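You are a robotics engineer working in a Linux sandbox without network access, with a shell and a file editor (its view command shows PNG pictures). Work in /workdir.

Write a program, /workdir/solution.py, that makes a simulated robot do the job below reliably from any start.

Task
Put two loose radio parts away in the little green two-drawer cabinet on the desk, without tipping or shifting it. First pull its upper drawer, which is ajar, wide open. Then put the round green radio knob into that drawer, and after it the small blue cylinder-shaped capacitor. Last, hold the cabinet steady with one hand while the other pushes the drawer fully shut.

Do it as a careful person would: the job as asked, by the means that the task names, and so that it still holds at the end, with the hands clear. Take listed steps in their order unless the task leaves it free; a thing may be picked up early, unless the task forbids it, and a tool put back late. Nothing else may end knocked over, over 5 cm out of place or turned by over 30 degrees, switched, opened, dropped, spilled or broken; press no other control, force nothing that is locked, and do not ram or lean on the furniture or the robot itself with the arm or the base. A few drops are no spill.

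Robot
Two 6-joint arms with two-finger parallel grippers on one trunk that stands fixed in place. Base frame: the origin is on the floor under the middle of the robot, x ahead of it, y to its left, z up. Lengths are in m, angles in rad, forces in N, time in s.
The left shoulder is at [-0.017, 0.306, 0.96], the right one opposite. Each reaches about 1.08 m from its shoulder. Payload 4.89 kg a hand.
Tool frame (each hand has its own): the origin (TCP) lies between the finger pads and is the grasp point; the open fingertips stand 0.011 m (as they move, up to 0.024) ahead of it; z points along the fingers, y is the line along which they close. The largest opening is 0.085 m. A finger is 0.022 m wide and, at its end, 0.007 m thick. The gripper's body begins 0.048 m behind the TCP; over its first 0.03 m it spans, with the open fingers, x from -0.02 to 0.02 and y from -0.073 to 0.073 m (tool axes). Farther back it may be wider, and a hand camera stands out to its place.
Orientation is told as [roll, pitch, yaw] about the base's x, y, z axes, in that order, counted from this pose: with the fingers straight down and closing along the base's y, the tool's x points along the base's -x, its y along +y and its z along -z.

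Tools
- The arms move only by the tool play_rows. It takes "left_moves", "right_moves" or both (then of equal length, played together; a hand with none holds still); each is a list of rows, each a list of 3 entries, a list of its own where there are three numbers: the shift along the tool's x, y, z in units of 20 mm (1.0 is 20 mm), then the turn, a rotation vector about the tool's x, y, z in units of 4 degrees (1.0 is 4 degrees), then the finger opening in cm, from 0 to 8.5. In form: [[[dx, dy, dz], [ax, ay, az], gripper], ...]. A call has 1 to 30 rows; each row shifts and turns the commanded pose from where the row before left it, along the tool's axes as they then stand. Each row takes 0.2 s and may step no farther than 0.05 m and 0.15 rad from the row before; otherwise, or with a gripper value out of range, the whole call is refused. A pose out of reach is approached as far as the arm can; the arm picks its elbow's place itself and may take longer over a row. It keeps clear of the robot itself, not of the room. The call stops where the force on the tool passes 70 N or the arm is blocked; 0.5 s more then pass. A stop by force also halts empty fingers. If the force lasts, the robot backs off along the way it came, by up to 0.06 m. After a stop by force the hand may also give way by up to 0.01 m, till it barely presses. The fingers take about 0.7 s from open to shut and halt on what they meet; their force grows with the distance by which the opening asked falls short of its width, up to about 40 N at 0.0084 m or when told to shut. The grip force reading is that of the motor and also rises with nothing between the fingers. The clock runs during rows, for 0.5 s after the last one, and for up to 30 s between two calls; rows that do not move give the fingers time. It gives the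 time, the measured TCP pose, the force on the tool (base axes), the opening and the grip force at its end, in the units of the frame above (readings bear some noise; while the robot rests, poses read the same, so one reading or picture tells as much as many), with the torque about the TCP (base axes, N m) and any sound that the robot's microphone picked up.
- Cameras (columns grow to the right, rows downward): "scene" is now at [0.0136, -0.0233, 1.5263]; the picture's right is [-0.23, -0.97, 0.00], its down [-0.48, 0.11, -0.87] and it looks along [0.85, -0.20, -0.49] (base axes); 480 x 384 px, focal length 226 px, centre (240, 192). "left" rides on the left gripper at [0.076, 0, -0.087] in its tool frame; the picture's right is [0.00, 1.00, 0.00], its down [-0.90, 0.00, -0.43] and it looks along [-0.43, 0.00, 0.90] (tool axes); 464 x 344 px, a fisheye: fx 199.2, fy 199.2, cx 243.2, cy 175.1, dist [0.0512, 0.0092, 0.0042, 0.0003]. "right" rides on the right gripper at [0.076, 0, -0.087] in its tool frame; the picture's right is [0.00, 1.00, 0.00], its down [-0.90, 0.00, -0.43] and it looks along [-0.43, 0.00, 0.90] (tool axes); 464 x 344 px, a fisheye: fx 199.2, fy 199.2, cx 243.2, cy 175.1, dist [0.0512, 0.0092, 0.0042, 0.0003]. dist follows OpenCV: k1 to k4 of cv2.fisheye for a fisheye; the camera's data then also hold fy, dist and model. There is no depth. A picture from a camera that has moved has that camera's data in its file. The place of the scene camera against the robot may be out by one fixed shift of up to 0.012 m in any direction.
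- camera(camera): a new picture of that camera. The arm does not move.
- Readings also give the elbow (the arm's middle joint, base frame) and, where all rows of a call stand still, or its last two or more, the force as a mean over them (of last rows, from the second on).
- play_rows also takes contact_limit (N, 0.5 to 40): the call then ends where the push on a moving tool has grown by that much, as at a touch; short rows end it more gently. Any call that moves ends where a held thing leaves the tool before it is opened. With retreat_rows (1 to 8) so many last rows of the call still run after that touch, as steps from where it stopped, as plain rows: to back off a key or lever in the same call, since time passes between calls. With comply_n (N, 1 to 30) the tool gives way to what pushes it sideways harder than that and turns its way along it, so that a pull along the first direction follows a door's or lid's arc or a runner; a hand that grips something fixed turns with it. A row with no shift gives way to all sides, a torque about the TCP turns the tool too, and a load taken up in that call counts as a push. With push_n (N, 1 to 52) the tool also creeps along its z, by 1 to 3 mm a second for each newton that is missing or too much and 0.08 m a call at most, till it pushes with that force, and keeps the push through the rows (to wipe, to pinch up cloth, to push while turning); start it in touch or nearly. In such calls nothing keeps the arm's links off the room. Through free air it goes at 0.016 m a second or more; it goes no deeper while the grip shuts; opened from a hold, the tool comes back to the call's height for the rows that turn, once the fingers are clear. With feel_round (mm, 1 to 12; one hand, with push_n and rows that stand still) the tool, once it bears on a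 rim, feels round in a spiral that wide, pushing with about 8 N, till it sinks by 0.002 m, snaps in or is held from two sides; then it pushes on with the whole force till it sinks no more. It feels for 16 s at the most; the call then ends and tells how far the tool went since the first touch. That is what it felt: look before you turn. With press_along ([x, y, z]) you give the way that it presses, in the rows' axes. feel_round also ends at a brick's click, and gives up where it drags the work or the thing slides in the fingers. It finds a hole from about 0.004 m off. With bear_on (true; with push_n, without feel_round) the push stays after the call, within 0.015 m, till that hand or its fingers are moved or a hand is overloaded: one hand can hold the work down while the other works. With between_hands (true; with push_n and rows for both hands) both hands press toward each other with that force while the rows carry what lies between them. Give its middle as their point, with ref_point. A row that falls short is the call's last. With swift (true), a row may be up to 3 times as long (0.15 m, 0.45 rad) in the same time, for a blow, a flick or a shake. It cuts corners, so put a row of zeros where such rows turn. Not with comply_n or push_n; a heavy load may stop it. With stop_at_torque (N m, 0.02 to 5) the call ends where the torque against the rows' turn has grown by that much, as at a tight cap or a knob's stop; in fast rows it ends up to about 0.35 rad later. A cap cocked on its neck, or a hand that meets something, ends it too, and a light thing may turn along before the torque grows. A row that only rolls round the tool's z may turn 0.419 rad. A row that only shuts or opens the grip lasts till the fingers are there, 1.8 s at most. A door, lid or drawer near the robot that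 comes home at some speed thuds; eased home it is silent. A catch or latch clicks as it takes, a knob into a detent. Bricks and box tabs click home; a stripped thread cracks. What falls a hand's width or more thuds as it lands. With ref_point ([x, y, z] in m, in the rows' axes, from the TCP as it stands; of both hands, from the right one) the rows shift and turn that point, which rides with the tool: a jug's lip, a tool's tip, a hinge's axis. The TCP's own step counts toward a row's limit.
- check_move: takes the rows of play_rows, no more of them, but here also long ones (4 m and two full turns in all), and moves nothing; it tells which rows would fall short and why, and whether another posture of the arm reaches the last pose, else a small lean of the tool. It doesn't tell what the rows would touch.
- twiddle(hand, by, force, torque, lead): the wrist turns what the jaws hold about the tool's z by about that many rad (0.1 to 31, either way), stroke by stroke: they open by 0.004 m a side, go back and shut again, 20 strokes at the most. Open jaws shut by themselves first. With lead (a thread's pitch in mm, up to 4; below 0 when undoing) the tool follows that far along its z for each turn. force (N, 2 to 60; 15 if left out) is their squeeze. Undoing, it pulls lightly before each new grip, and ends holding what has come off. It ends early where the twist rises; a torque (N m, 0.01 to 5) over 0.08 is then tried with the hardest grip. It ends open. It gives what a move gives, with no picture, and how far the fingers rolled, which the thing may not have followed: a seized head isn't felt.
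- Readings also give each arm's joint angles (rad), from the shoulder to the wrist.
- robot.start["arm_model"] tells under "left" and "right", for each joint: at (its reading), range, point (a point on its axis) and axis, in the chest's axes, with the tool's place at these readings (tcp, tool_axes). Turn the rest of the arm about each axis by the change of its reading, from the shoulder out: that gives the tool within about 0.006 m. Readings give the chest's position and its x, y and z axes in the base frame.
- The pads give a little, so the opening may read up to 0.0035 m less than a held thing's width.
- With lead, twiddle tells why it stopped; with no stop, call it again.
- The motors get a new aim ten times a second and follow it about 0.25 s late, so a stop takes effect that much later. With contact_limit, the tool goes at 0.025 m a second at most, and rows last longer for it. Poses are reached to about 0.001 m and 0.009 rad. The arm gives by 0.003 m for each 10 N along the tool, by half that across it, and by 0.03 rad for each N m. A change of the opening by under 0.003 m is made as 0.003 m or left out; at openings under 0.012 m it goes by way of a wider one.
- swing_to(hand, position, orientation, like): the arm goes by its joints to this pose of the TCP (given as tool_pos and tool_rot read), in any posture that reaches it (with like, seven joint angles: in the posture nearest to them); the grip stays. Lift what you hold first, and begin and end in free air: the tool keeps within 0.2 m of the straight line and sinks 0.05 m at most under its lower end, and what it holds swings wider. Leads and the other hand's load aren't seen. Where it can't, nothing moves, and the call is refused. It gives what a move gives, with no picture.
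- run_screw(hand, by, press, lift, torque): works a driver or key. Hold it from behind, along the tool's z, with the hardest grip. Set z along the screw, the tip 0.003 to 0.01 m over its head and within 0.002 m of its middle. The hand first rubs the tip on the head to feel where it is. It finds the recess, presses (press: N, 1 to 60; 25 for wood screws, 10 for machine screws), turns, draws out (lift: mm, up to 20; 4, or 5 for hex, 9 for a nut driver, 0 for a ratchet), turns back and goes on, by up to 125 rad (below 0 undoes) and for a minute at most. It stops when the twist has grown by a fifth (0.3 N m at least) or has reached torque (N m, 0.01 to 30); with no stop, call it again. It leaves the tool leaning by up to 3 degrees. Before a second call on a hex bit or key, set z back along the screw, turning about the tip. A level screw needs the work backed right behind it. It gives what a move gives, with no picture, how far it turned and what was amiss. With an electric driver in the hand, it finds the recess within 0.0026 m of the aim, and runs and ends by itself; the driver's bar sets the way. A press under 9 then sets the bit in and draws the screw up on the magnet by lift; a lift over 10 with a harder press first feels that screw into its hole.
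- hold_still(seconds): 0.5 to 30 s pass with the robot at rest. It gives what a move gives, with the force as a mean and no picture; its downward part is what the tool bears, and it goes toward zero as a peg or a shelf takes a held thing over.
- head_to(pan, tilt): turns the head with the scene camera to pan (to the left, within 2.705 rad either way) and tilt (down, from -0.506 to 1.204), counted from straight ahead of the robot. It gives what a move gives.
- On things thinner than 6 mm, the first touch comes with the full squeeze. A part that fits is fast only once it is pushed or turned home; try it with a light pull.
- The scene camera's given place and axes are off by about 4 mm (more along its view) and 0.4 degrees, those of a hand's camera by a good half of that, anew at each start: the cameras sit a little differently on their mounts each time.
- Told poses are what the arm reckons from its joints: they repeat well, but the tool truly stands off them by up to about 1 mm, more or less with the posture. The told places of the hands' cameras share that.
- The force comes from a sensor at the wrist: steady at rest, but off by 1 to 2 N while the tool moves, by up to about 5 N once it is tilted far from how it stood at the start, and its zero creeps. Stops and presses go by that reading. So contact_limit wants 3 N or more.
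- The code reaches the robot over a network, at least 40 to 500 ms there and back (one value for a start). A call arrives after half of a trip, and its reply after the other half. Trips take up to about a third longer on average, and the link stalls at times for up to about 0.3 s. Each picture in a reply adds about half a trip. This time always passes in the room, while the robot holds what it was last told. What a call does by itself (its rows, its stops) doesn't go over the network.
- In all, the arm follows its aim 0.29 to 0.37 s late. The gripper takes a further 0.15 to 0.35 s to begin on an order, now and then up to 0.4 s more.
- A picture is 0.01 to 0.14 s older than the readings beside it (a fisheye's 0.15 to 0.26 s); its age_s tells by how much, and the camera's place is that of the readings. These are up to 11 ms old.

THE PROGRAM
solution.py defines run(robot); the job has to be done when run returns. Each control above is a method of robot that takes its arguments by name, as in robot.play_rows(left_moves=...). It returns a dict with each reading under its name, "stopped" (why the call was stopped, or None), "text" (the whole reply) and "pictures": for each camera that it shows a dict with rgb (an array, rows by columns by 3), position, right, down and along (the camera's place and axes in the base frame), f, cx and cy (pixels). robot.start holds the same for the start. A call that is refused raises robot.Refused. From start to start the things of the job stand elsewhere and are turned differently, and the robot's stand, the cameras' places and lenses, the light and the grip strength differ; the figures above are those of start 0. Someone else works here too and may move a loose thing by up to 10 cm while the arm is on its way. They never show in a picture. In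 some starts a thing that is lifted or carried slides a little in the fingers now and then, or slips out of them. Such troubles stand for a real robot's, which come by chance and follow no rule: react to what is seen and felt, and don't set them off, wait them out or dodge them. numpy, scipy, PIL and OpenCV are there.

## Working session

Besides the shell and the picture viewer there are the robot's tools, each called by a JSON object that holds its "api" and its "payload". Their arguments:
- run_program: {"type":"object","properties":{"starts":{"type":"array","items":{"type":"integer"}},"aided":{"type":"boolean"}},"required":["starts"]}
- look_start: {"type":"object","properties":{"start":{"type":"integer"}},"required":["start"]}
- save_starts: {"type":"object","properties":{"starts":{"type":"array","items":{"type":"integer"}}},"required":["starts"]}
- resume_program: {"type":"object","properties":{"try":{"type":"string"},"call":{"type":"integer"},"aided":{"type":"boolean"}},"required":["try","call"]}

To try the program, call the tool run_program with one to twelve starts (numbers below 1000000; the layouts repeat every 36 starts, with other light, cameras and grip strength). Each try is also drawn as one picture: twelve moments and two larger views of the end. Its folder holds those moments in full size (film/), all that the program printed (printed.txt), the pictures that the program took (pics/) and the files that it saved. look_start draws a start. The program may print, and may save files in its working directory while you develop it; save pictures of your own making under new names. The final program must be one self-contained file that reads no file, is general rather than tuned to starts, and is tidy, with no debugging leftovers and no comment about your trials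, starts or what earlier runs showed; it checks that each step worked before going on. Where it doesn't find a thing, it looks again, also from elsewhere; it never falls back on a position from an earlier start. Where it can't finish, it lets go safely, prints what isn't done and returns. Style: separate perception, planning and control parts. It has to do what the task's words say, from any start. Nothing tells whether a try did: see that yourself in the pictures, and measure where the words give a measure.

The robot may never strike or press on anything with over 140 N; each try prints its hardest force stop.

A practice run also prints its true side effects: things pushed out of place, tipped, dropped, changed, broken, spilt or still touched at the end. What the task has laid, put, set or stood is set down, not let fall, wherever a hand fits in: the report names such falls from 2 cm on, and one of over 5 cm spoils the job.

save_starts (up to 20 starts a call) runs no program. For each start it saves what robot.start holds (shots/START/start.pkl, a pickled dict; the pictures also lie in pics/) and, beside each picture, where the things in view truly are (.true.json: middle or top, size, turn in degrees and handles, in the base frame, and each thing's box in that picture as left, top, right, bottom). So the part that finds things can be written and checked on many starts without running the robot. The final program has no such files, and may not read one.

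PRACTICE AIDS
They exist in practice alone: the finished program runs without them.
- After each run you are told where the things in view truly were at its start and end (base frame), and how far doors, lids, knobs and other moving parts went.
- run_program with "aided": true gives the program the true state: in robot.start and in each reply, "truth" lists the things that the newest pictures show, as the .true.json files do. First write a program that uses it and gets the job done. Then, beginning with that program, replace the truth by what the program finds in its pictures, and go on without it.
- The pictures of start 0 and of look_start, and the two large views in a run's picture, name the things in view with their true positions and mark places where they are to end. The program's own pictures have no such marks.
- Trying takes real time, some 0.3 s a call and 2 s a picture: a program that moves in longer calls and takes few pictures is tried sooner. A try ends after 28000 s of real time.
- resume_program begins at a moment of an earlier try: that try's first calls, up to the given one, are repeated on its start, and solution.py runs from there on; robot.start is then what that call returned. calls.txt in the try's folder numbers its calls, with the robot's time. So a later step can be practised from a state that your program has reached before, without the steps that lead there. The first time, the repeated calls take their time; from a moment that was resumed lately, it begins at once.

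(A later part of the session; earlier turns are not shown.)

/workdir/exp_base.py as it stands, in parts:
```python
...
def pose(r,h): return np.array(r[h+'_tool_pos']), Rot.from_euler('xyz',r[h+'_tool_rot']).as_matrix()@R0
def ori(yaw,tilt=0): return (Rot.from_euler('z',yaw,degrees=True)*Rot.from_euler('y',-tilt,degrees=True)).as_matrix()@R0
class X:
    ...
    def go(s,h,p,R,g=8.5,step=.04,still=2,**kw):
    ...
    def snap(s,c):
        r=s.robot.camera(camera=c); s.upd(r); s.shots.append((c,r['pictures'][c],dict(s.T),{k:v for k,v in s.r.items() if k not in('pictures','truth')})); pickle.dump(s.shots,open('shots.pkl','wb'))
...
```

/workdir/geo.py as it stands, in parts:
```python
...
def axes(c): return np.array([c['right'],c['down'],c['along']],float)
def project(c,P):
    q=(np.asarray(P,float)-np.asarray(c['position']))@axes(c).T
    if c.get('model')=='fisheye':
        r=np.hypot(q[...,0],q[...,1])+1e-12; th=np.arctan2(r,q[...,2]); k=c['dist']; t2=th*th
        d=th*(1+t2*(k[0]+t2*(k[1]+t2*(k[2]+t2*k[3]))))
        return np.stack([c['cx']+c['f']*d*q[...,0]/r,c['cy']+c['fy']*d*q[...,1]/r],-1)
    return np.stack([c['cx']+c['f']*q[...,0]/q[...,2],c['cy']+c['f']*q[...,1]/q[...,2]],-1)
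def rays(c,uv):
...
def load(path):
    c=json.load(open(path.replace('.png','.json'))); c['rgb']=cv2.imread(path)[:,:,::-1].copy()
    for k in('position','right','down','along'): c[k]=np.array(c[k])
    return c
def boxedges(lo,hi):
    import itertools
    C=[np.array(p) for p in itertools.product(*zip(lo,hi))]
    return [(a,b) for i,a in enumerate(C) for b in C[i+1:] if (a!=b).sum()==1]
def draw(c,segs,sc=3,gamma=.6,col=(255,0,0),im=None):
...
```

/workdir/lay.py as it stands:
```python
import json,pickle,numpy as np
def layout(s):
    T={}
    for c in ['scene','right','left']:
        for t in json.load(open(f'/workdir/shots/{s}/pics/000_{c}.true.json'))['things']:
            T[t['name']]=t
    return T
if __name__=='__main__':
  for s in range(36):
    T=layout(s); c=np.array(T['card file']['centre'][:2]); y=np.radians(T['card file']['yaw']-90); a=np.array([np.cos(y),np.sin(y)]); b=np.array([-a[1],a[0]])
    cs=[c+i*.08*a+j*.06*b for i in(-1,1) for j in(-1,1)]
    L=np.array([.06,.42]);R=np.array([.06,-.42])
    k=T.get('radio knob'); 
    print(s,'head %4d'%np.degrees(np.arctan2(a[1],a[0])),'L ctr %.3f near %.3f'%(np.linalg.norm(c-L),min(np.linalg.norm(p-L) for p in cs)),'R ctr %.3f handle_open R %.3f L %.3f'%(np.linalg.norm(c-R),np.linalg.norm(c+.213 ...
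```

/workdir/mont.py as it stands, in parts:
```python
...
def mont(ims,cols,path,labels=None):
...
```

View /workdir/v/a.png

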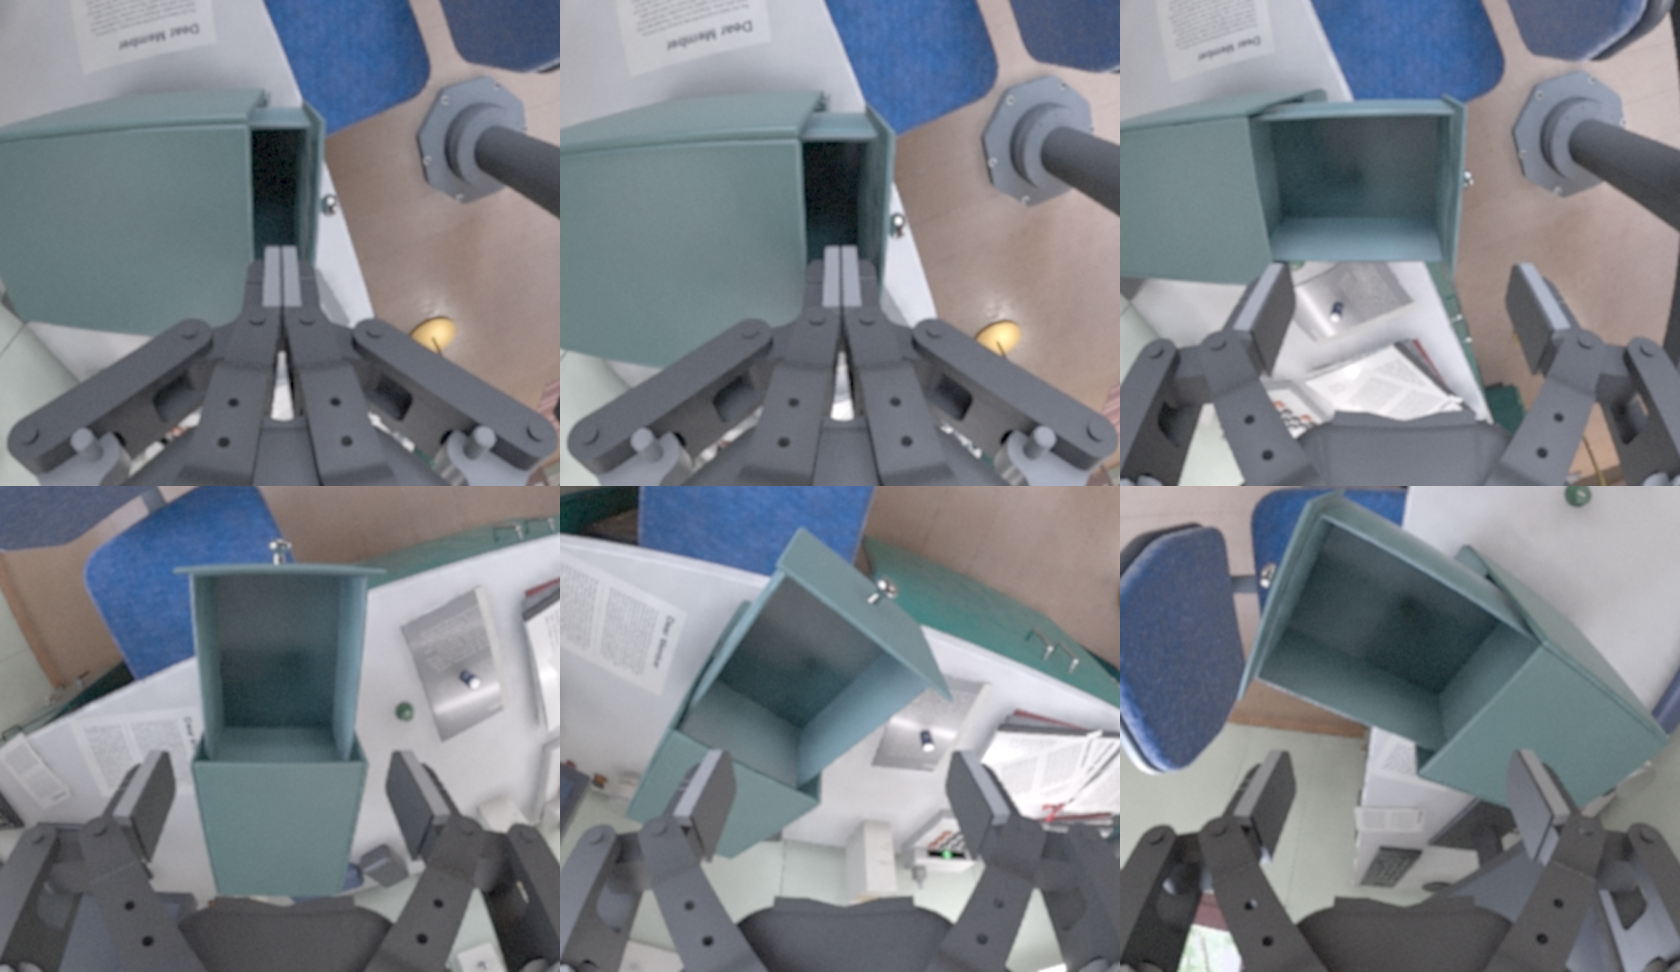

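```bash
cd /workdir; python3 - <<'E'
import pickle,numpy as np,sys,mont
from geo import *
from exp_base import pose
s=pickle.load(open('/workdir/runs/005_start4/shots.pkl','rb'))
def cabsegs(T,boxes):
    t=T['card file']; d=T['upper card file drawer']
    h=np.array(d['handles'][0]); c=np.array(t['centre']); a=h-c; a[2]=0; a/=np.linalg.norm(a); c[2]=.735
    M=np.array([a,[-a[1],a[0],0],[0,0,1]])
    return [(c+p@M,c+q@M) for lo,hi in boxes(d['now']) for p,q in boxedges(lo,hi)]
B=lambda s:[([-.08,-.06,0],[.08,.06,.2]),([.0825+s,-.0585,.103],[.0855+s,.0585,.195]),([-.059+s,-.05,.111],[.08+s,.05,.185])]
ims=[]
for i in (4,5,6,7):
    im=draw(s[i][1],cabsegs(s[i][2],B),sc=4)
    x0,y0=[(120,80),(130,40),(110,50),(130,30)][i-4]
    ims.append(im[y0*4:(y0+190)*4,x0*4:(x0+220)*4])
mont.mont(ims,2,'v/a.png')
E
```

```text
(no output)
```

View /workdir/v/a.png

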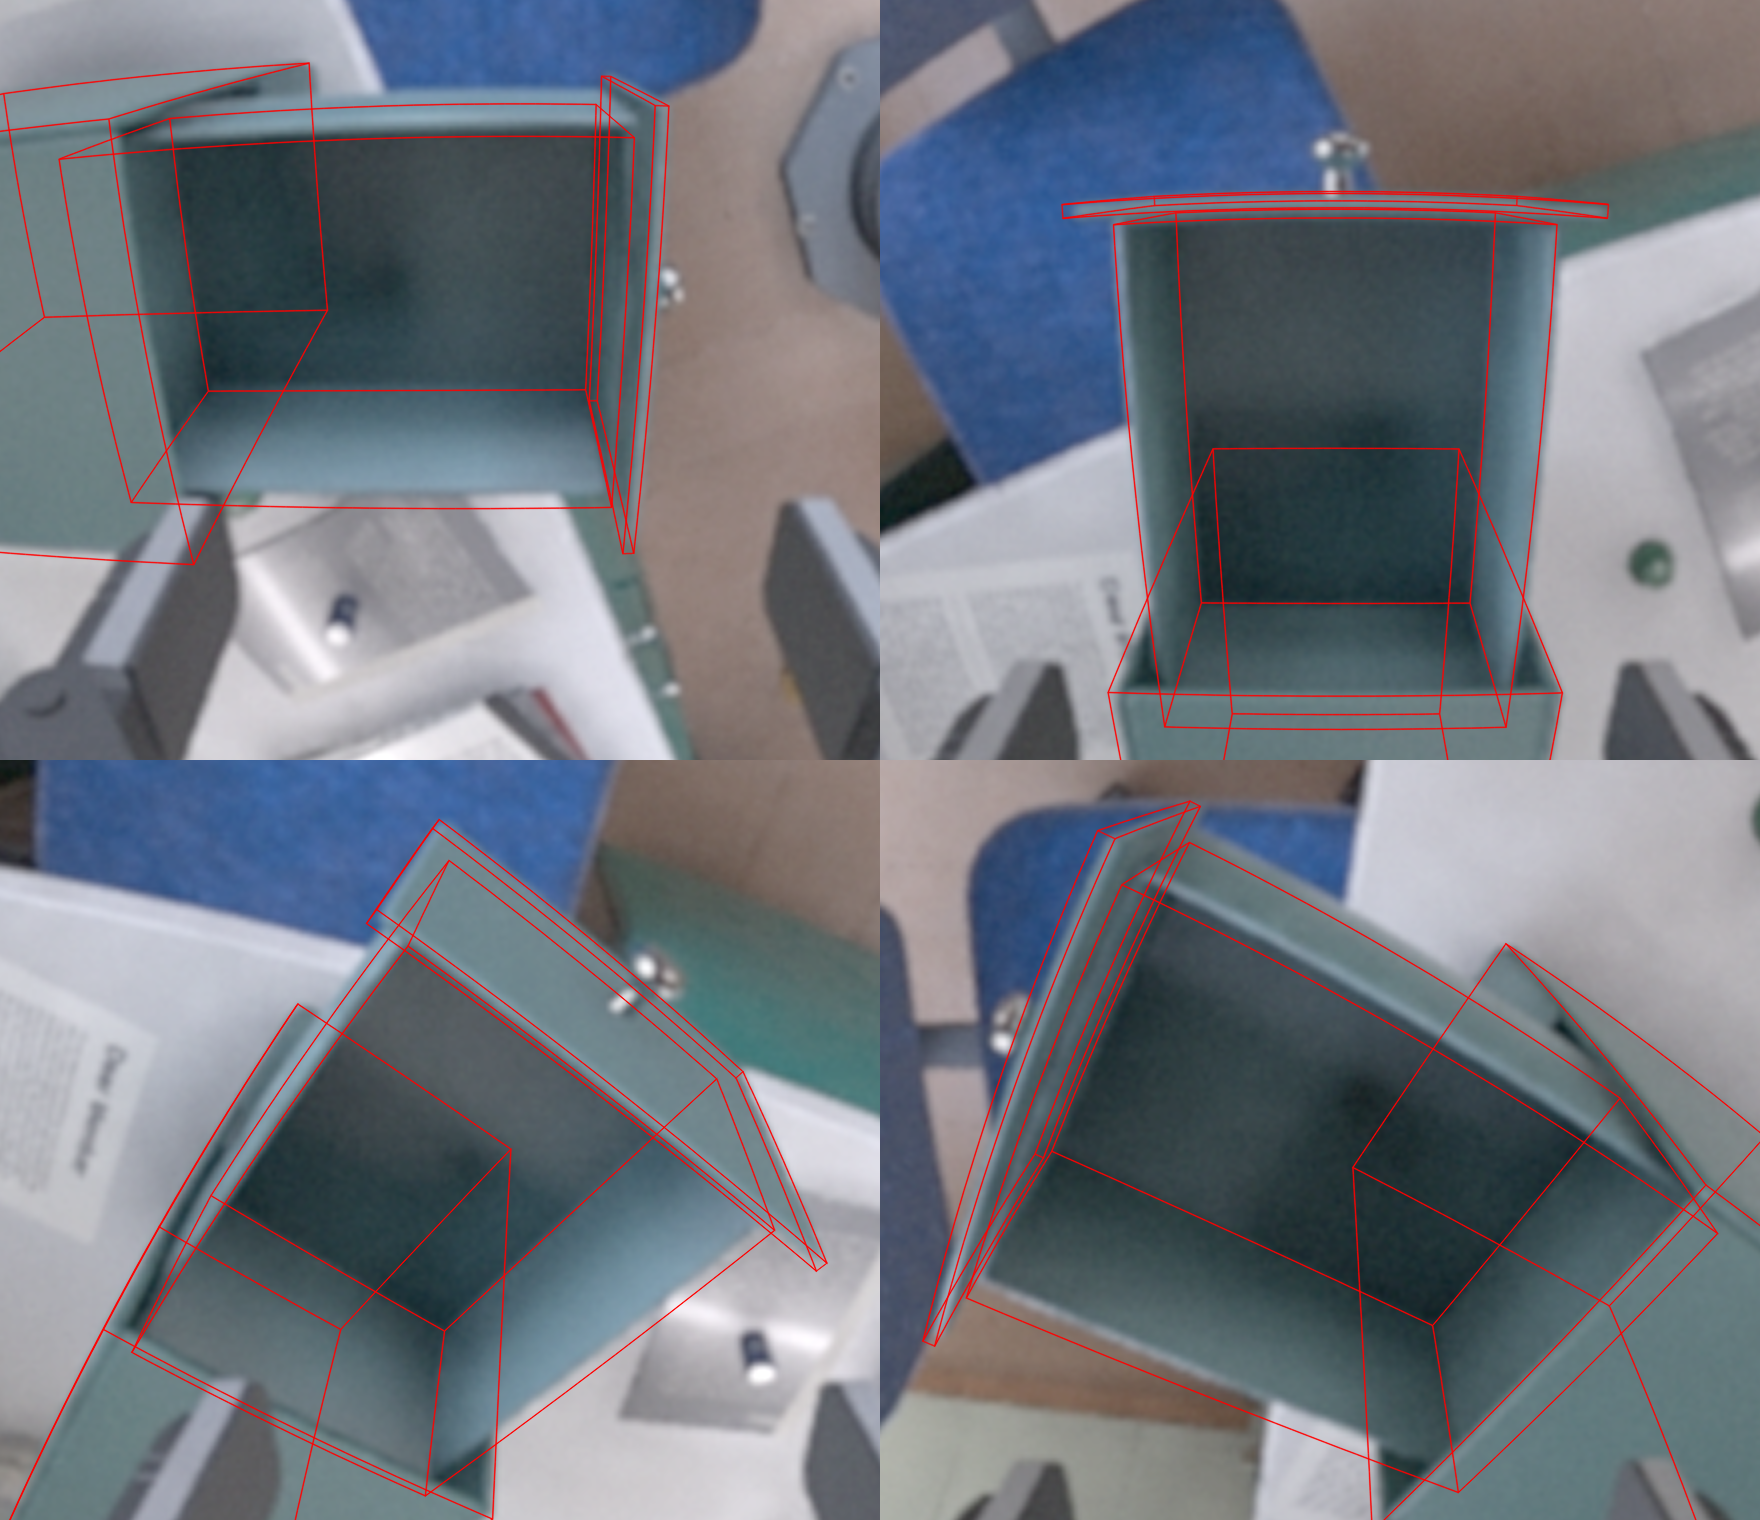

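```bash
cd /workdir; python3 - <<'E'
import pickle,numpy as np,sys,mont
from geo import *
from exp_base import pose
s=pickle.load(open('/workdir/runs/005_start4/shots.pkl','rb'))
def fr(T):
    t=T['card file']; d=T['upper card file drawer']
    h=np.array(d['handles'][0]); c=np.array(t['centre']); a=h-c; a[2]=0; a/=np.linalg.norm(a); c[2]=.735
    return c,np.array([a,[-a[1],a[0],0],[0,0,1]])
def onplane(i,px,py,x0,y0,ax,val):
    c,M=fr(s[i][2]); cam=s[i][1]; d=M@rays(cam,np.array([x0+(px+.5)/4-.5,y0+(py+.5)/4-.5])); o=M@(cam['position']-c)
    return o+d*(val-o[ax])/d[ax]
for v in (.05,.052,.053):
  print(v,onplane(4,400,492,120,80,1,-v),onplane(7,1200-880,1375-760,130,30,1,v),onplane(6,640,1315-760,110,50,1,-v),'near',onplane(4,400,130,120,80,1,v),onplane(7,1400-880,1025-760,130,30,1,-v))
ims=[]
for i in (2,4):
    cam=s[i][1]; p,R=pose(s[i][3],'right'); print(R.T@(cam['position']-p),axes(cam)@R)
    segs=[]
    for x,col in ((.011,(255,0,0)),):
        for y in np.arange(-.07,.0701,.01): segs.append((p+R@[x,y,-.06],p+R@[x,y,.03]))
        for z in np.arange(-.06,.0301,.01): segs.append((p+R@[x,-.07,z],p+R@[x,.07,z]))
    im=draw(cam,segs,sc=5,gamma=.45)
    ims.append(im[180*5:344*5,243*5-60:430*5])
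mont.mont(ims,2,'v/a.png')
E
```

```text
0.05 [ 0.1367 -0.05    0.177 ] [0.1359 0.05   0.1788] [ 0.1533 -0.05    0.1785] near [0.1414 0.05   0.1721] [ 0.141  -0.05    0.1818]
0.052 [ 0.1363 -0.052   0.174 ] [0.1354 0.052  0.1766] [ 0.1516 -0.052   0.1759] near [0.1433 0.052  0.1873] [ 0.1431 -0.052   0.1905]
0.053 [ 0.136  -0.053   0.1725] [0.1351 0.053  0.1755] [ 0.1508 -0.053   0.1746] near [0.1442 0.053  0.1949] [ 0.1441 -0.053   0.1948]
[ 0.0759 -0.0001 -0.0866] [[ 0.0008  1.      0.0006]
 [-0.9028  0.001  -0.43  ]
 [-0.4301 -0.0002  0.9029]]
[ 0.076   0.0001 -0.0865] [[ 0.0009  1.      0.0011]
 [-0.9031  0.0014 -0.4295]
 [-0.4296 -0.0006  0.9031]]
```

View /workdir/v/a.png

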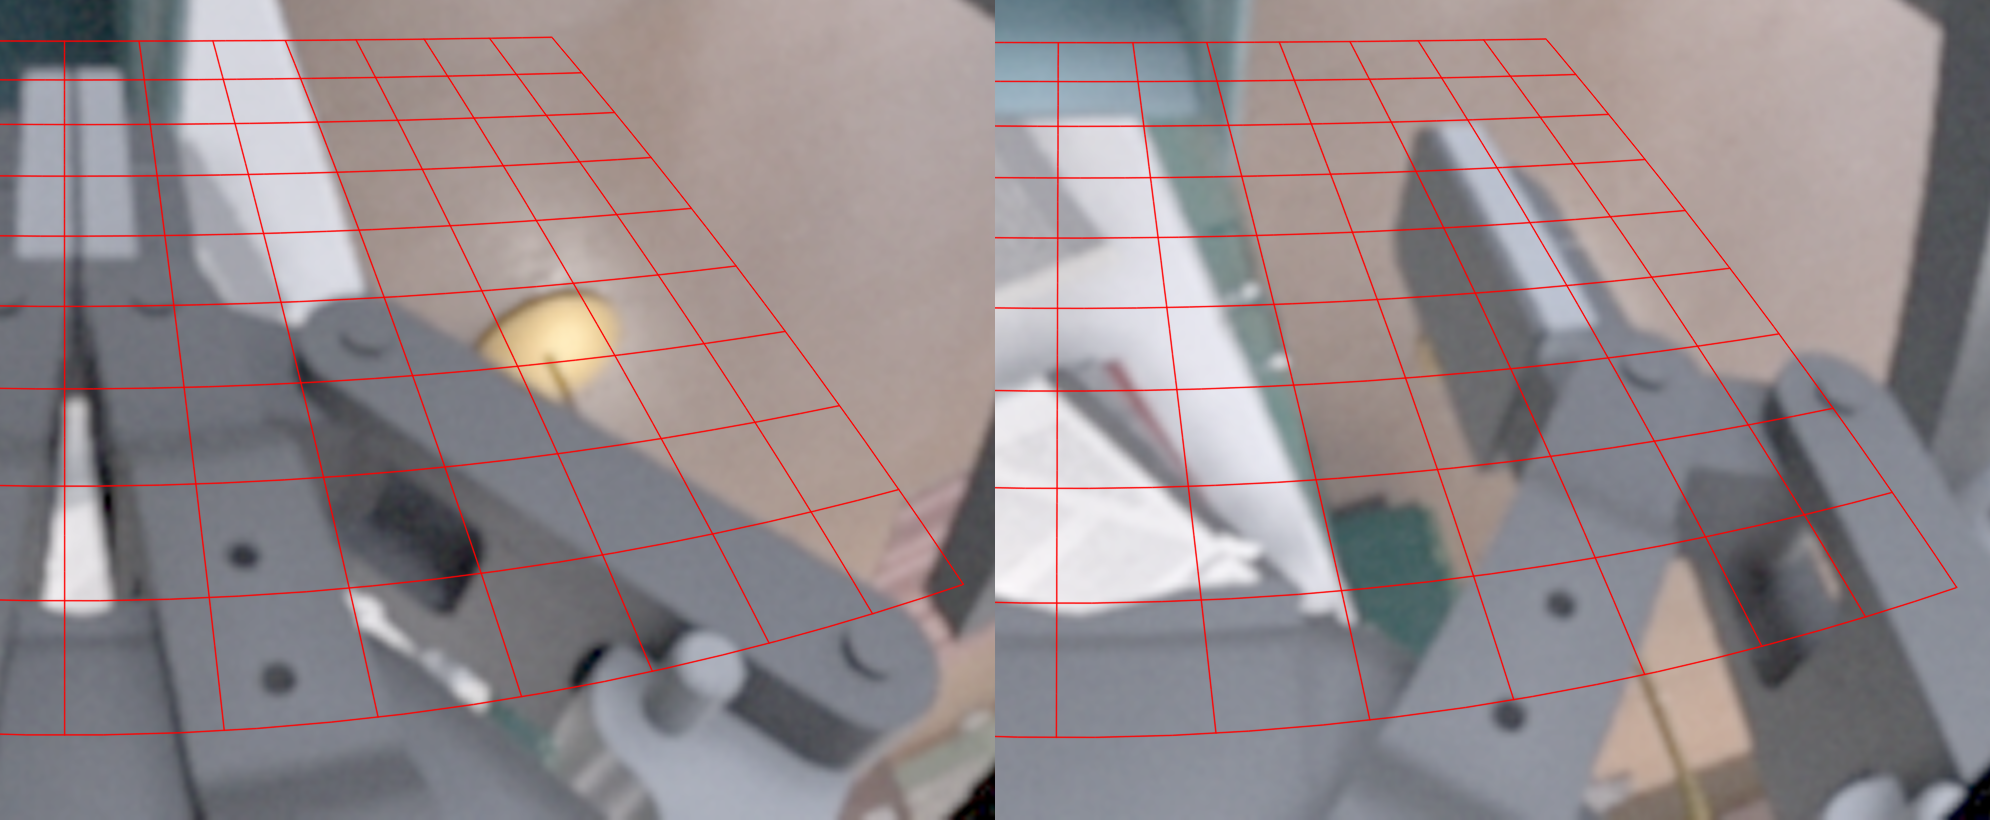

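```bash
cd /workdir; mkdir -p src; cat > kin0.py <<'E'
import numpy as np
UP=np.array([0,0,1.])
class Arm:
    def __init__(s,model,chest):
        P=np.array(model['point']);A=np.array(model['axis'])
        s.side=np.sign(A[0,2]); s.base=P[0]+chest; n=A[1]
        flat=lambda v: np.linalg.norm(v-(v@n)*n)
        s.upper=flat(P[3]-P[1]); s.fore=flat(P[4]-P[3]); s.off=abs((P[5]-P[0])@n); s.neck=np.linalg.norm(P[6]-P[5]-((P[6]-P[5])@A[6])*A[6]); s.tool=abs((np.array(model['tcp'])-P[5])@A[6])
    def fk(s,q):
        q=np.asarray(q,float); c=lambda a:np.cos(a)[...,None]; si=lambda a:np.sin(a)[...,None]
        az=s.side*q[...,0]; u=c(az)*[1,0,0]+si(az)*[0,1,0]; n=s.side*np.cross(UP,u)
        el=s.base+s.upper*(si(q[...,1])*u+c(q[...,1])*UP); a=q[...,1]+q[...,2]
        w1=el+s.fore*(si(a)*u+c(a)*UP); ph=a-q[...,3]; e=c(ph)*u-si(ph)*UP; d=-si(ph)*u-c(ph)*UP
        w3=w1+s.off*n+s.neck*e; z=si(q[...,4])*d+c(q[...,4])*n
        x=-c(q[...,5])*e-s.side*si(q[...,5])*np.cross(z,e)
        return w3+s.tool*z,np.stack([x,np.cross(z,x),z],-1)
    def ik(s,p,R):
        z=R[...,2];x=R[...,0];w=p-s.tool*z-s.base
        r=np.hypot(w[...,0],w[...,1]); az=np.arctan2(w[...,1],w[...,0])-s.side*np.arcsin(np.clip(s.off/r,-1,1))
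        u=np.stack([np.cos(az),np.sin(az),0*az],-1); n=s.side*np.cross(UP,u)
        dot=lambda a,b:(a*b).sum(-1)
        q5=np.arccos(np.clip(dot(z,n),-1,1)); ph=np.arctan2(-dot(z,u),-z[...,2])
        e=np.cos(ph)[...,None]*u-np.sin(ph)[...,None]*UP
        v=w-s.neck*e; a,b=dot(v,u),v[...,2]; D=np.hypot(a,b)
        q3=np.arccos(np.clip((D*D-s.upper**2-s.fore**2)/(2*s.upper*s.fore),-1,1))
        q2=np.arctan2(a,b)-np.arctan2(s.fore*np.sin(q3),s.upper+s.fore*np.cos(q3))
        q6=np.arctan2(-s.side*dot(x,np.cross(z,e)),-dot(x,e))
        return np.stack([s.side*az,q2,q3,q2+q3-ph,q5,q6],-1),s.upper+s.fore-D
E
python3 - <<'E'
import pickle,numpy as np
from kin0 import *
from exp_base import pose,Rot
d=pickle.load(open('/workdir/shots/4/start.pkl','rb'))
s=pickle.load(open('/workdir/runs/005_start4/shots.pkl','rb'))
for h in('left','right'):
    A=Arm(d['arm_model'][h],np.array(d['chest position'])); print(vars(A))
    for r in [d]+[x[3] for x in s][::2]:
        q=np.delete(r[h+'_joint angles'],2); p,R=pose(r,h); p2,R2=A.fk(q)
        print(p2-p,Rot.from_matrix(R2@R.T).as_rotvec(),A.ik(p,R)[0]-q)
        if h=='left':break
E
cat exp_base.py kin0.py > solution.py; cat >> solution.py <<'E'
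def run(robot):
    x=X(robot); d=robot.start
    A={h:Arm(d['arm_model'][h],np.array(d['chest position'])) for h in('left','right')}
    def rows(h,qs,g=0):
        p,R=pose(x.r,h); out=[]
        for q in qs:
            p2,R2=A[h].fk(q); out.append([(R.T@(p2-p)/.02).tolist(),(Rot.from_matrix(R.T@R2).as_rotvec()/np.radians(4)).tolist(),g]); p,R=p2,R2
        return out
    Q=lambda h:np.delete(x.r[h+'_joint angles'],2)
    x.go('right',[.45,-.6,1.2],ori(0),0)
    # stretch left in free air
    for q3 in (.4,.25,.15,.08,.04):
        q=np.array([1.0,1.25-q3/2,q3,1.25+q3/2+1.1,1.45,0.])
        r=robot.check_move(left_moves=rows('left',np.linspace(Q('left'),q,21)[1:])); print(q3,A['left'].fk(q)[0],r['text'])
    for q3 in (.4,.25,.15,.08,.04):
        q=np.array([1.0,1.25-q3/2,q3,1.25+q3/2+1.1,1.45,0.])
        x.r=robot.play_rows(left_moves=rows('left',np.linspace(Q('left'),q,26 if q3==.4 else 4)[1:])+[[[0,0,0],[0,0,0],0]]*2)
        print(x.r['time_s'],q,Q('left'),pose(x.r,'left')[0]-A['left'].fk(q)[0],A['left'].fk(Q('left'))[0]-pose(x.r,'left')[0],x.r['stopped'],x.r['left_force'],x.r['chest position'])
    print(x.r['text'])
    q=np.array([.6,.1,1.3,1.4,1.57,0.6])
    x.r=robot.play_rows(left_moves=rows('left',np.linspace(Q('left'),q,29)[1:]))
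    x.go('left',[.6,0,1.1],ori(0),0); x.go('right',[.6,-.45,1.1],ori(0),0)
    # hand to hand distance
    for name,yl,yr in (('yy',0,0),('xx',90,-90),('cams',-90,90)):
        x.go('left',[.6,0,1.1],ori(yl),0); x.go('right',[.6,-.45,1.1],ori(yr),0)
        p,R=pose(x.r,'right')
        rr=[[(R.T@[0,.15,0]/.02).tolist(),[0,0,0],0]]+[[(R.T@[0,.01,0]/.02).tolist(),[0,0,0],0]]*28
        print(name,robot.check_move(right_moves=rr)['text'][:700])
E
```

```text
{'side': np.float64(-1.0), 'base': array([0.0599, 0.42  , 0.9599]), 'upper': np.float64(0.42499229839964137), 'fore': np.float64(0.3920051530224554), 'off': np.float64(0.13403725999999996), 'neck': np.float64(0.1000111911086334), 'tool': np.float64(0.24208137000000002)}
[-0.0004  0.0004  0.0001] [-0.0005  0.0013  0.    ] [ 0.0007  0.0012 -0.001   0.0009  0.0013  0.0007]
{'side': np.float64(1.0), 'base': array([ 0.0599, -0.42  ,  0.9599]), 'upper': np.float64(0.42495184338493663), 'fore': np.float64(0.3919954321075372), 'off': np.float64(0.13397362999999995), 'neck': np.float64(0.09998998053134012), 'tool': np.float64(0.24204586)}
[-0.0004  0.0002 -0.0003] [-0.0008  0.0014  0.001 ] [-0.0007  0.0004 -0.0008  0.0001 -0.0015  0.0003]
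[-0.0001 -0.0001 -0.0006] [-0.0003  0.0011  0.    ] [ 0.     -0.0005 -0.0008 -0.0003 -0.0004  0.    ]
[-0.     -0.0006 -0.0007] [-0.0003  0.0011 -0.001 ] [ 0.001  -0.001  -0.0004 -0.0005 -0.0004 -0.    ]
[0.0002 0.0007 0.0004] [ 0.0012 -0.0015  0.    ] [-0.0007  0.0005  0.0002 -0.0005  0.0014 -0.0007]
[ 0.0001  0.0001 -0.0004] [ 0.0005 -0.0003  0.0003] [ 0.0001 -0.0006 -0.0008 -0.0016  0.0006  0.0003]
[-0.0002 -0.0006  0.0001] [ 0.0006  0.0004 -0.    ] [ 0.0013  0.0004 -0.0002  0.0007  0.0005  0.0013]
```

{"api": "run_program", "payload": {"starts": [4], "aided": true}}

```text
start 4: the program ran to its end; ended at 52 s after 23 calls; force stops 0; side effects: none; picture: runs/006_start4/film.png
truly, at the start (base frame, m): upper card file drawer middle [0.671, -0.392, 0.869], slid to 0.025 (shut 0.0, open 0.116); radio knob middle [0.752, -0.242, 0.743], turned 82.0 degrees; inside of the upper card file drawer top [0.683, -0.396, 0.846], turned -112.0 degrees; capacitor middle [0.73, -0.15, 0.755], turned -90.0 degrees; card file middle [0.715, -0.409, 0.835], turned -112.0 degrees
truly, at the end (base frame, m): upper card file drawer middle [0.671, -0.392, 0.869], slid to 0.025 (shut 0.0, open 0.116); radio knob middle [0.752, -0.242, 0.743], turned 82.0 degrees; capacitor middle [0.73, -0.15, 0.755], turned -90.0 degrees; card file middle [0.715, -0.409, 0.835], turned -112.0 degrees; lower card file drawer middle [0.694, -0.401, 0.771], slid to 0.0 (shut 0.0, open 0.116); radio notes middle [0.739, 0.107, 0.76], its own corners [[0.746, -0.021, 0.759], [0.862, 0.07, 0.76], [0.733, 0.235, 0.76], [0.617, 0.144, 0.76]], 100% lying open; booklet middle [0.739, 0.107, 0.756], turned 12.0 degrees; booklet middle [0.743, 0.106, 0.748], turned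 6.0 degrees; booklet middle [0.744, 0.116, 0.74], turned 3.0 degrees; letter middle [0.69, -0.616, 0.735], its own corners [[0.591, -0.698, 0.735], [0.734, -0.736, 0.735], [0.788, -0.533, 0.736], [0.645, -0.495, 0.735]], 100% lying open; booklet middle [0.722, -0.15, 0.738], turned -82.0 degrees; booklet middle [1.045, -0.018, 1.137], turned 1.0 degrees; booklet middle [1.047, -0.014, 1.152], turned 0.0 degrees
truly, parts that move: upper card file drawer slides from 0 (shut) to 116 (open) mm: 25 at the start, 25 to 25 on the way, 25 at the end; lower card file drawer slides from 0 (shut) to 116 (open) mm: 0 at the start, 0 to 0 on the way, 0 at the end
5386, 1.1976]
left_tool_rot: [-0.129, -1.096, -0.993]
left_force: [-2.3, 0.0, 0.2]
left_mean force: [-2.28, -0.18, 0.28]
left_torque: [0.08, -0.24, 0.34]
left_width: 0.0
left_grip_force: 33.7
left_joint angles: [0.998, 1.239, 0.0, 0.019, 2.356, 1.447, 0.002]
left_elbow: [0.2721, 0.0781, 1.098]
right_tool_pos: [0.4503, -0.5999, 1.2004]
right_tool_rot: [0.002, 0.0, -0.002]
right_force: [-0.5, 0.0, 0.0]
right_mean force: [-0.55, -0.09, 0.11]
right_torque: [0.0, -0.06, 0.0]
right_width: 0.0
right_grip_force: 21.7
right_joint angles: [-0.749, -0.185, 0.0, 1.59, 1.403, 1.569, -0.749]
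right_elbow: [0.008, -0.3619, 1.3779]
left joints allow a turn about the tool's z of: [2.967, -2.967]
chest position: [-0.0001, -0.0, 0.9599]
chest axes: [[1.0, 0.0, 0.0], [0.0, 1.0, 0.0], [0.0, 0.0, 1.0]]
head pan, tilt: [-0.599, 0.627]
GO 26.3 [0.6 0.  1.1] err [-0.0002  0.0003 -0.0002] F [0.3, 0.0, -0.3] [0.39, -0.5, -0.12] w 0.0 33.8 None []
GO 28.9 [ 0.6  -0.45  1.1 ] err [-0.001   0.0004 -0.0008] F [-0.5, -0.4, 0.8] [0.29, 0.17, 0.54] w 0.0 21.6 None []
GO 30.5 [0.6 0.  1.1] err [ 0.0006  0.     -0.0002] F [-0.2, 0.3, -0.4] [-0.24, -0.09, -0.39] w 0.0 34.0 None []
GO 32.1 [ 0.6  -0.45  1.1 ] err [ 0.0004 -0.0001 -0.0003] F [0.2, -0.5, 0.9] [0.01, -0.41, 0.96] w 0.0 21.8 None []
yy right hand would fall short: row 24, 25, 26, 27, 28, 29 (row 24: the arm would meet the other arm; short by 0.011 m and 0.0 rad; no clear posture reaches the last pose from here; it does with the tool turned by [0.367, 0.367, 0.0] rad about the base axes)
GO 36.2 [0.6 0.  1.1] err [ 0.0003  0.0002 -0.0001] F [0.1, -0.8, -0.6] [0.13, -0.6, -0.32] w 0.0 33.7 None []
GO 39.9 [ 0.6  -0.45  1.1 ] err [ 0.0004  0.0001 -0.0001] F [-0.1, 0.5, 0.4] [0.0, 0.21, 0.55] w 0.0 22.4 None []
xx right hand would fall short: row 24, 25, 26, 27, 28, 29 (row 24: the arm would meet the other arm; short by 0.011 m and 0.0 rad; no clear posture reaches the last pose from here; it does with the tool turned by [0.367, 0.367, 0.0] rad about the base axes)
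GO 46.1 [0.6 0.  1.1] err [0.0002 0.     0.0003] F [0.1, -0.4, 0.3] [0.13, -0.41, 0.19] w 0.0 33.9 None []
GO 52.1 [ 0.6  -0.45  1.1 ] err [0.0007 0.0002 0.0004] F [1.0, 0.4, 0.5] [0.47, 0.19, 0.36] w 0.0 22.4 None []
cams right hand would fall short: row 24, 25, 26, 27, 28, 29 (row 24: the arm would meet the other arm; short by 0.011 m and 0.0 rad; no clear posture reaches the last pose from here; it does with the tool turned by [0.367, 0.367, 0.0] rad about the base axes)
```

```bash
cd /workdir; head -12 runs/006_start4/printed.txt | cut -c1-420
```

```text
GO 1.6 [ 0.45 -0.6   1.2 ] err [0.0003 0.0002 0.0004] F [-0.2, 0.8, 0.5] [0.05, -0.05, 0.84] w 0.0 22.1 None []
0.4 [ 0.4722 -0.5242  1.1987] every row is in reach
0.25 [ 0.4777 -0.5328  1.1995] every row is in reach
0.15 [ 0.4801 -0.5365  1.1993] every row is in reach
0.08 [ 0.4811 -0.5381  1.1987] every row is in reach
0.04 [ 0.4815 -0.5387  1.1982] every row is in reach
9.4 [1.   1.05 0.4  2.55 1.45 0.  ] [1.    1.047 0.403 2.555 1.449 0.   ] [0.0002 0.0003 0.0013] [-0.0007  0.      0.0011] None [-2.0, 0.2, 0.1] [-0.0001, -0.0, 0.9599]
11.4 [1.    1.125 0.25  2.475 1.45  0.   ] [1.    1.122 0.258 2.484 1.449 0.   ] [ 0.0005 -0.0001 -0.0003] [-0.0007  0.0001  0.0006] None [-2.4, -0.5, 0.4] [-0.0001, -0.0, 0.9599]
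13.3 [1.    1.175 0.15  2.425 1.45  0.   ] [1.    1.182 0.136 2.412 1.447 0.002] [-0.     -0.      0.0002] [-0.0005 -0.0006 -0.0018] None [-2.4, -0.8, 0.0] [-0.0001, -0.0, 0.9599]
15.2 [1.   1.21 0.08 2.39 1.45 0.  ] [ 1.002  1.196  0.11   2.403  1.454 -0.007] [-0.0006  0.0005 -0.0002] [-0.0007 -0.0005 -0.0011] None [-2.1, -0.8, 0.8] [-0.0001, -0.0, 0.9599]
17.2 [1.   1.23 0.04 2.37 1.45 0.  ] [0.998 1.239 0.019 2.356 1.447 0.002] [ 0.0003  0.0001 -0.0006] [0.0009 0.0006 0.001 ] None [-2.3, 0.0, 0.2] [-0.0001, -0.0, 0.9599]
time_s: 17.2
```

```bash
cd /workdir; cat exp_base.py > solution.py; cat >> solution.py <<'E'
def run(robot):
    x=X(robot)
    x.go('left',[.55,.25,1.15],ori(0)); 
    for p,o in (([.72,.1,1.0],ori(0,20)),([.85,.05,.93],ori(0,35)),([.85,-.12,.93],ori(0,35))):
        x.go('left',p,o); x.snap('left')
    x.go('left',[.55,.25,1.15],ori(0)); 
    for p,o in (([.7,-.6,1.1],ori(0,30)),([.75,-.5,1.08],ori(-30,50)),([.85,-.45,1.05],ori(-60,30)),([.92,-.45,1.0],ori(0,35)),([.95,-.3,1.0],ori(0,35)),([.85,-.3,1.15],ori(30,60)),([.5,-.5,1.15],ori(0,0))):
        x.go('right',p,o); x.snap('right')
    x.go('right',[.45,-.7,1.1],ori(0))
    x.snap('scene')
    seen={}
    for s in x.shots:
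        for n,t in s[2].items(): seen[n]=t
    for n,t in seen.items(): print(n,t.get('centre'),t.get('size'),t.get('yaw'),t.get('foot_top_z'))
E
```

```text
(no output)
```

{"api": "run_program", "payload": {"starts": [4], "aided": true}}

```text
start 4: the program ran to its end; ended at 40 s after 24 calls; force stops 0; side effects: none; picture: runs/007_start4/film.png
truly, at the start (base frame, m): upper card file drawer middle [0.671, -0.392, 0.869], slid to 0.025 (shut 0.0, open 0.116); radio knob middle [0.752, -0.242, 0.743], turned 82.0 degrees; inside of the upper card file drawer top [0.683, -0.396, 0.846], turned -112.0 degrees; capacitor middle [0.73, -0.15, 0.755], turned -90.0 degrees; card file middle [0.715, -0.409, 0.835], turned -112.0 degrees
truly, at the end (base frame, m): upper card file drawer middle [0.671, -0.392, 0.869], slid to 0.025 (shut 0.0, open 0.116); radio knob middle [0.752, -0.242, 0.743], turned 82.0 degrees; capacitor middle [0.73, -0.15, 0.755], turned -90.0 degrees; card file middle [0.715, -0.409, 0.835], turned -112.0 degrees; monitor middle [0.85, -0.86, 0.94], turned -104.0 degrees; rent book middle [0.65, -0.85, 0.737], turned -84.0 degrees; letter middle [0.69, -0.616, 0.735], its own corners [[0.591, -0.698, 0.735], [0.734, -0.736, 0.735], [0.788, -0.533, 0.736], [0.645, -0.495, 0.735]], 100% lying open
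truly, parts that move: upper card file drawer slides from 0 (shut) to 116 (open) mm: 25 at the start, 25 to 25 on the way, 25 at the end; paper clamp jaw turns from 0 (shut) to 28 (open) degrees: -0 at the start, -0 to -0 on the way, -0 at the end; adding machine clear key slides from 0 (shut) to 3 (open) mm: -0 at the start, -0 to -0 on the way, -0 at the end; adding machine zero key slides from 0 (shut) to 3 (open) mm: -0 at the start, -0 to -0 on the way, -0 at the end; adding machine two key slides from 0 (shut) to 3 (open) mm: -0 at the start, -0 to -0 on the way, -0 at the end; adding machine one key slides from 0 (shut) to 3 (open) mm: -0 at the start, -0 to -0 on the way, -0 at the end; adding machine three key slides from 0 (shut) to 3 (open) mm: -0 at the start, -0 to -0 on the way, -0 at the end; adding machine total key slides from 0 (shut) to 3 (open) mm: -0 at the start, -0 to -0 on the way, -0 at the end
2 -0.0003] F [1.9, -0.1, -1.1] [0.99, 0.2, -0.44] w 0.0851 0.0 None []
GO 36.9 [ 0.5  -0.5   1.15] err [0.0003 0.0008 0.0015] F [0.3, 0.7, 0.6] [-0.43, -0.03, 0.47] w 0.0851 0.1 None []
GO 39.9 [ 0.45 -0.7   1.1 ] err [ 0.0005 -0.0004 -0.0006] F [-0.1, -0.1, 0.2] [0.02, -0.54, 0.41] w 0.0851 0.0 None []
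upper card file drawer [0.671, -0.392, 0.869] None None None
radio knob [0.752, -0.242, 0.743] [0.028, 0.028, 0.017] 82.0 [0.735, 0.752]
inside of the upper card file drawer None [0.1, 0.139] -112.0 None
capacitor [0.73, -0.15, 0.755] [0.018, 0.018, 0.028] -90.0 [0.741, 0.77]
card file [0.715, -0.409, 0.835] [0.12, 0.16, 0.2] -112.0 [0.735, 0.935]
radio notes [0.739, 0.107, 0.76] None None None
booklet [1.053, -0.01, 1.161] [0.15, 0.25, 0.009] -2.0 [1.156, 1.165]
paper clamp jaw [0.851, 0.279, 0.755] None None None
paper clamp [0.85, 0.28, 0.742] [0.06, 0.022, 0.014] -50.0 [0.735, 0.749]
adding machine clear key [0.937, 0.095, 0.766] None None None
adding machine zero key [0.937, 0.125, 0.766] None None None
adding machine two key [0.964, 0.095, 0.766] None None None
adding machine one key [0.964, 0.125, 0.766] None None None
adding machine three key [0.964, 0.065, 0.766] None None None
adding machine total key [0.964, 0.035, 0.766] None None None
adding machine minus key [0.991, 0.035, 0.766] None None None
adding machine six key [0.991, 0.065, 0.766] None None None
cardboard box [1.05, -0.11, 0.81] [0.06, 0.11, 0.15] -90.0 [0.735, 0.885]
rechargeable battery [1.121, -0.586, 1.057] [0.014, 0.014, 0.05] -90.0 [1.032, 1.082]
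adding machine plus key [1.018, 0.035, 0.766] None None None
desk light switch [1.114, -0.225, 0.966] None None None
monitor [0.85, -0.86, 0.94] [0.5, 0.16, 0.41] -104.0 [0.735, 1.145]
letter [0.69, -0.616, 0.735] None None None
lower card file drawer [0.694, -0.401, 0.771] None None None
cellar key [1.122, -0.66, 1.165] [0.03, 0.004, 0.084] -90.0 [1.122, 1.207]
rent book [0.65, -0.85, 0.737] [0.1, 0.14, 0.005] -84.0 [0.735, 0.74]
terminal block [0.96, -0.55, 0.742] [0.03, 0.016, 0.014] 129.0 [0.735, 0.749]
letterbox key [1.122, -0.74, 1.165] [0.03, 0.004, 0.084] -90.0 [1.122, 1.207]
storage tin [0.994, -0.115, 1.495] [0.034, 0.034, 0.059] -101.0 [1.465, 1.524]
glasses case [1.06, -0.45, 0.753] [0.15, 0.06, 0.036] -85.0 [0.735, 0.771]
paperweight [1.05, -0.33, 0.757] [0.06, 0.09, 0.045] -70.0 [0.735, 0.78]
wire spool [1.08, -0.7, 0.744] [0.036, 0.036, 0.018] 55.0 [0.735, 0.753]
weather board reset key [1.13, -0.52, 1.065] None None None
```

```bash
cd /workdir; cat >> lay.py <<'E'
def desk_true(s):
    T=layout(s%36)
    if s%36==0: c,y=[.78,-.15],-90
    elif s%36==6: c,y=[.763,.197],-45
    else: c,y=T['capacitor']['centre'][:2],T['capacitor']['yaw']
    th=np.radians(y+90); R=np.array([[np.cos(th),-np.sin(th)],[np.sin(th),np.cos(th)]])
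    return np.r_[np.array(c)-R@[.145,-.15],th]
def to_base(f,P):
    P=np.array(P,float); c,s=np.cos(f[2]),np.sin(f[2])
    return np.stack([f[0]+c*P[...,0]-s*P[...,1],f[1]+s*P[...,0]+c*P[...,1],P[...,2]],-1)
E
python3 - <<'E'
import pickle,numpy as np,mont
from geo import *
from lay import *
np.set_printoptions(precision=2,suppress=True,linewidth=200)
def feat(c,P):
    uv=project(c,P); im=cv2.GaussianBlur(c['rgb'].astype(np.float32),(0,0),.7)
    v=cv2.remap(im,uv[None,:,0].astype(np.float32),uv[None,:,1].astype(np.float32),cv2.INTER_LINEAR)[0]+8
    v=np.median(v,0); return np.array([v[1]-8,np.log(v[1]/v[0]),np.log(v[2]/v[1])])
rng=np.random.default_rng(0)
for s in range(0,36,2):
    d=pickle.load(open(f'shots/{s}/start.pkl','rb')); f=desk_true(s); T=layout(s)
    row=[]
    for cam in('scene','left'):
        c=d['pictures'][cam]
        desk=feat(c,to_base(f,rng.uniform([.005,-.6,.735],[.03,.1,.735],(60,3))))
        cup=feat(c,to_base(f,rng.uniform([.05,-.2,.3],[.05,.4,.6],(60,3))))
        cab=feat(c,np.array(T['card file']['centre'])+rng.uniform(-.04,.04,(60,3)))
        row+=[desk,cup-[0,*desk[1:]],cab-[0,*desk[1:]]]
    print(s,*row)
ims=[]
for s in (0,4,6,7,23,17):
    d=pickle.load(open(f'shots/{s}/start.pkl','rb')); f=desk_true(s)
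    for cam in ('scene','right'):
        c=d['pictures'][cam]
        X,Y=np.meshgrid(np.arange(.8,-.3,-.004),np.arange(.8,-1.5,-.004),indexing='ij')
        uv=project(c,to_base(f,np.stack([X,Y,0*X+.735],-1))).astype(np.float32)
        im=cv2.remap(c['rgb'],uv[...,0],uv[...,1],cv2.INTER_LINEAR); im[200]=255,0,0; im[:,200]=255,0,0; ims.append(im)
mont.mont(ims,3,'v/a.png')
E
```

```text
0 [164.69   0.03   0.04] [57.93  0.85 -0.08] [66.42  0.29 -0.04] [198.62   0.06   0.06] [72.85  0.79 -0.07] [54.1   0.05  0.06]
2 [225.48   0.05   0.04] [72.22  0.78 -0.09] [82.76  0.25 -0.08] [226.91   0.01   0.03] [80.69  0.5  -0.06] [57.19  0.03  0.06]
4 [162.61   0.02   0.09] [50.59  0.86 -0.09] [62.26  0.3  -0.02] [187.06   0.02   0.06] [58.29  0.76 -0.07] [54.22  0.12 -0.  ]
6 [62.31  0.89 -0.02] [51.56 -0.18 -0.03] [66.05 -0.57 -0.01] [58.14  0.27 -0.02] [66.44 -0.08 -0.05] [72.45  0.06 -0.01]
8 [178.01   0.02   0.07] [62.3   0.81 -0.09] [69.49  0.36 -0.02] [199.75   0.03   0.06] [68.77  0.66 -0.08] [79.72  0.34 -0.03]
10 [205.47  -0.02   0.04] [73.28  0.79 -0.1 ] [87.35  0.31 -0.06] [184.98   0.03   0.07] [71.67  0.7  -0.09] [83.66  0.31 -0.07]
12 [150.95  -0.03   0.01] [44.54  0.85 -0.1 ] [61.28  0.28 -0.02] [152.75  -0.12  -0.02] [48.27  0.68 -0.11] [37.49  0.01 -0.02]
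14 [206.36   0.08   0.11] [72.41  0.66 -0.09] [53.26  0.24 -0.07] [232.41   0.04   0.06] [87.07  0.62 -0.06] [59.49  0.1  -0.01]
16 [171.19   0.07   0.09] [69.07  0.8  -0.13] [72.38  0.3  -0.11] [162.98   0.06   0.07] [62.49  0.6  -0.13] [64.88  0.29 -0.11]
18 [188.74  -0.     0.07] [63.09  0.79 -0.11] [74.53  0.32 -0.05] [185.13  -0.03   0.03] [59.43  0.64 -0.1 ] [38.43  0.01  0.02]
20 [201.56   0.03   0.08] [69.43  0.8  -0.09] [98.27  0.32 -0.03] [216.86   0.04   0.05] [75.22  0.66 -0.09] [78.34  0.3   0.01]
22 [214.46  -0.04  -0.  ] [81.36  0.77 -0.12] [99.28  0.29 -0.05] [192.18  -0.02   0.02] [69.91  0.66 -0.11] [73.32  0.08 -0.01]
24 [155.86   0.02   0.06] [49.3   0.83 -0.11] [59.53  0.29 -0.08] [153.82  -0.01   0.03] [55.15  0.53 -0.09] [59.75  0.29 -0.08]
26 [208.44   0.03   0.06] [71.36  0.89 -0.07] [111.89   0.37  -0.02] [217.16   0.03   0.04] [68.42  0.79 -0.06] [99.85  0.32 -0.03]
28 [165.5    0.07   0.1 ] [60.43  0.85 -0.09] [85.78  0.31 -0.03] [169.76   0.03   0.05] [49.12  0.72 -0.08] [51.51  0.25 -0.13]
30 [228.3   -0.02   0.  ] [89.7   0.67 -0.08] [71.8   0.25 -0.03] [200.99  -0.03   0.01] [66.84  0.64 -0.1 ] [47.7   0.07  0.03]
32 [159.57  -0.03   0.02] [54.82  0.8  -0.09] [68.63  0.3  -0.  ] [176.64  -0.03   0.01] [56.13  0.69 -0.11] [51.31  0.11 -0.04]
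34 [199.76  -0.02   0.05] [64.85  0.89 -0.09] [72.69  0.31 -0.05] [205.12   0.05   0.06] [64.34  0.7  -0.07] [46.83  0.02  0.03]
```

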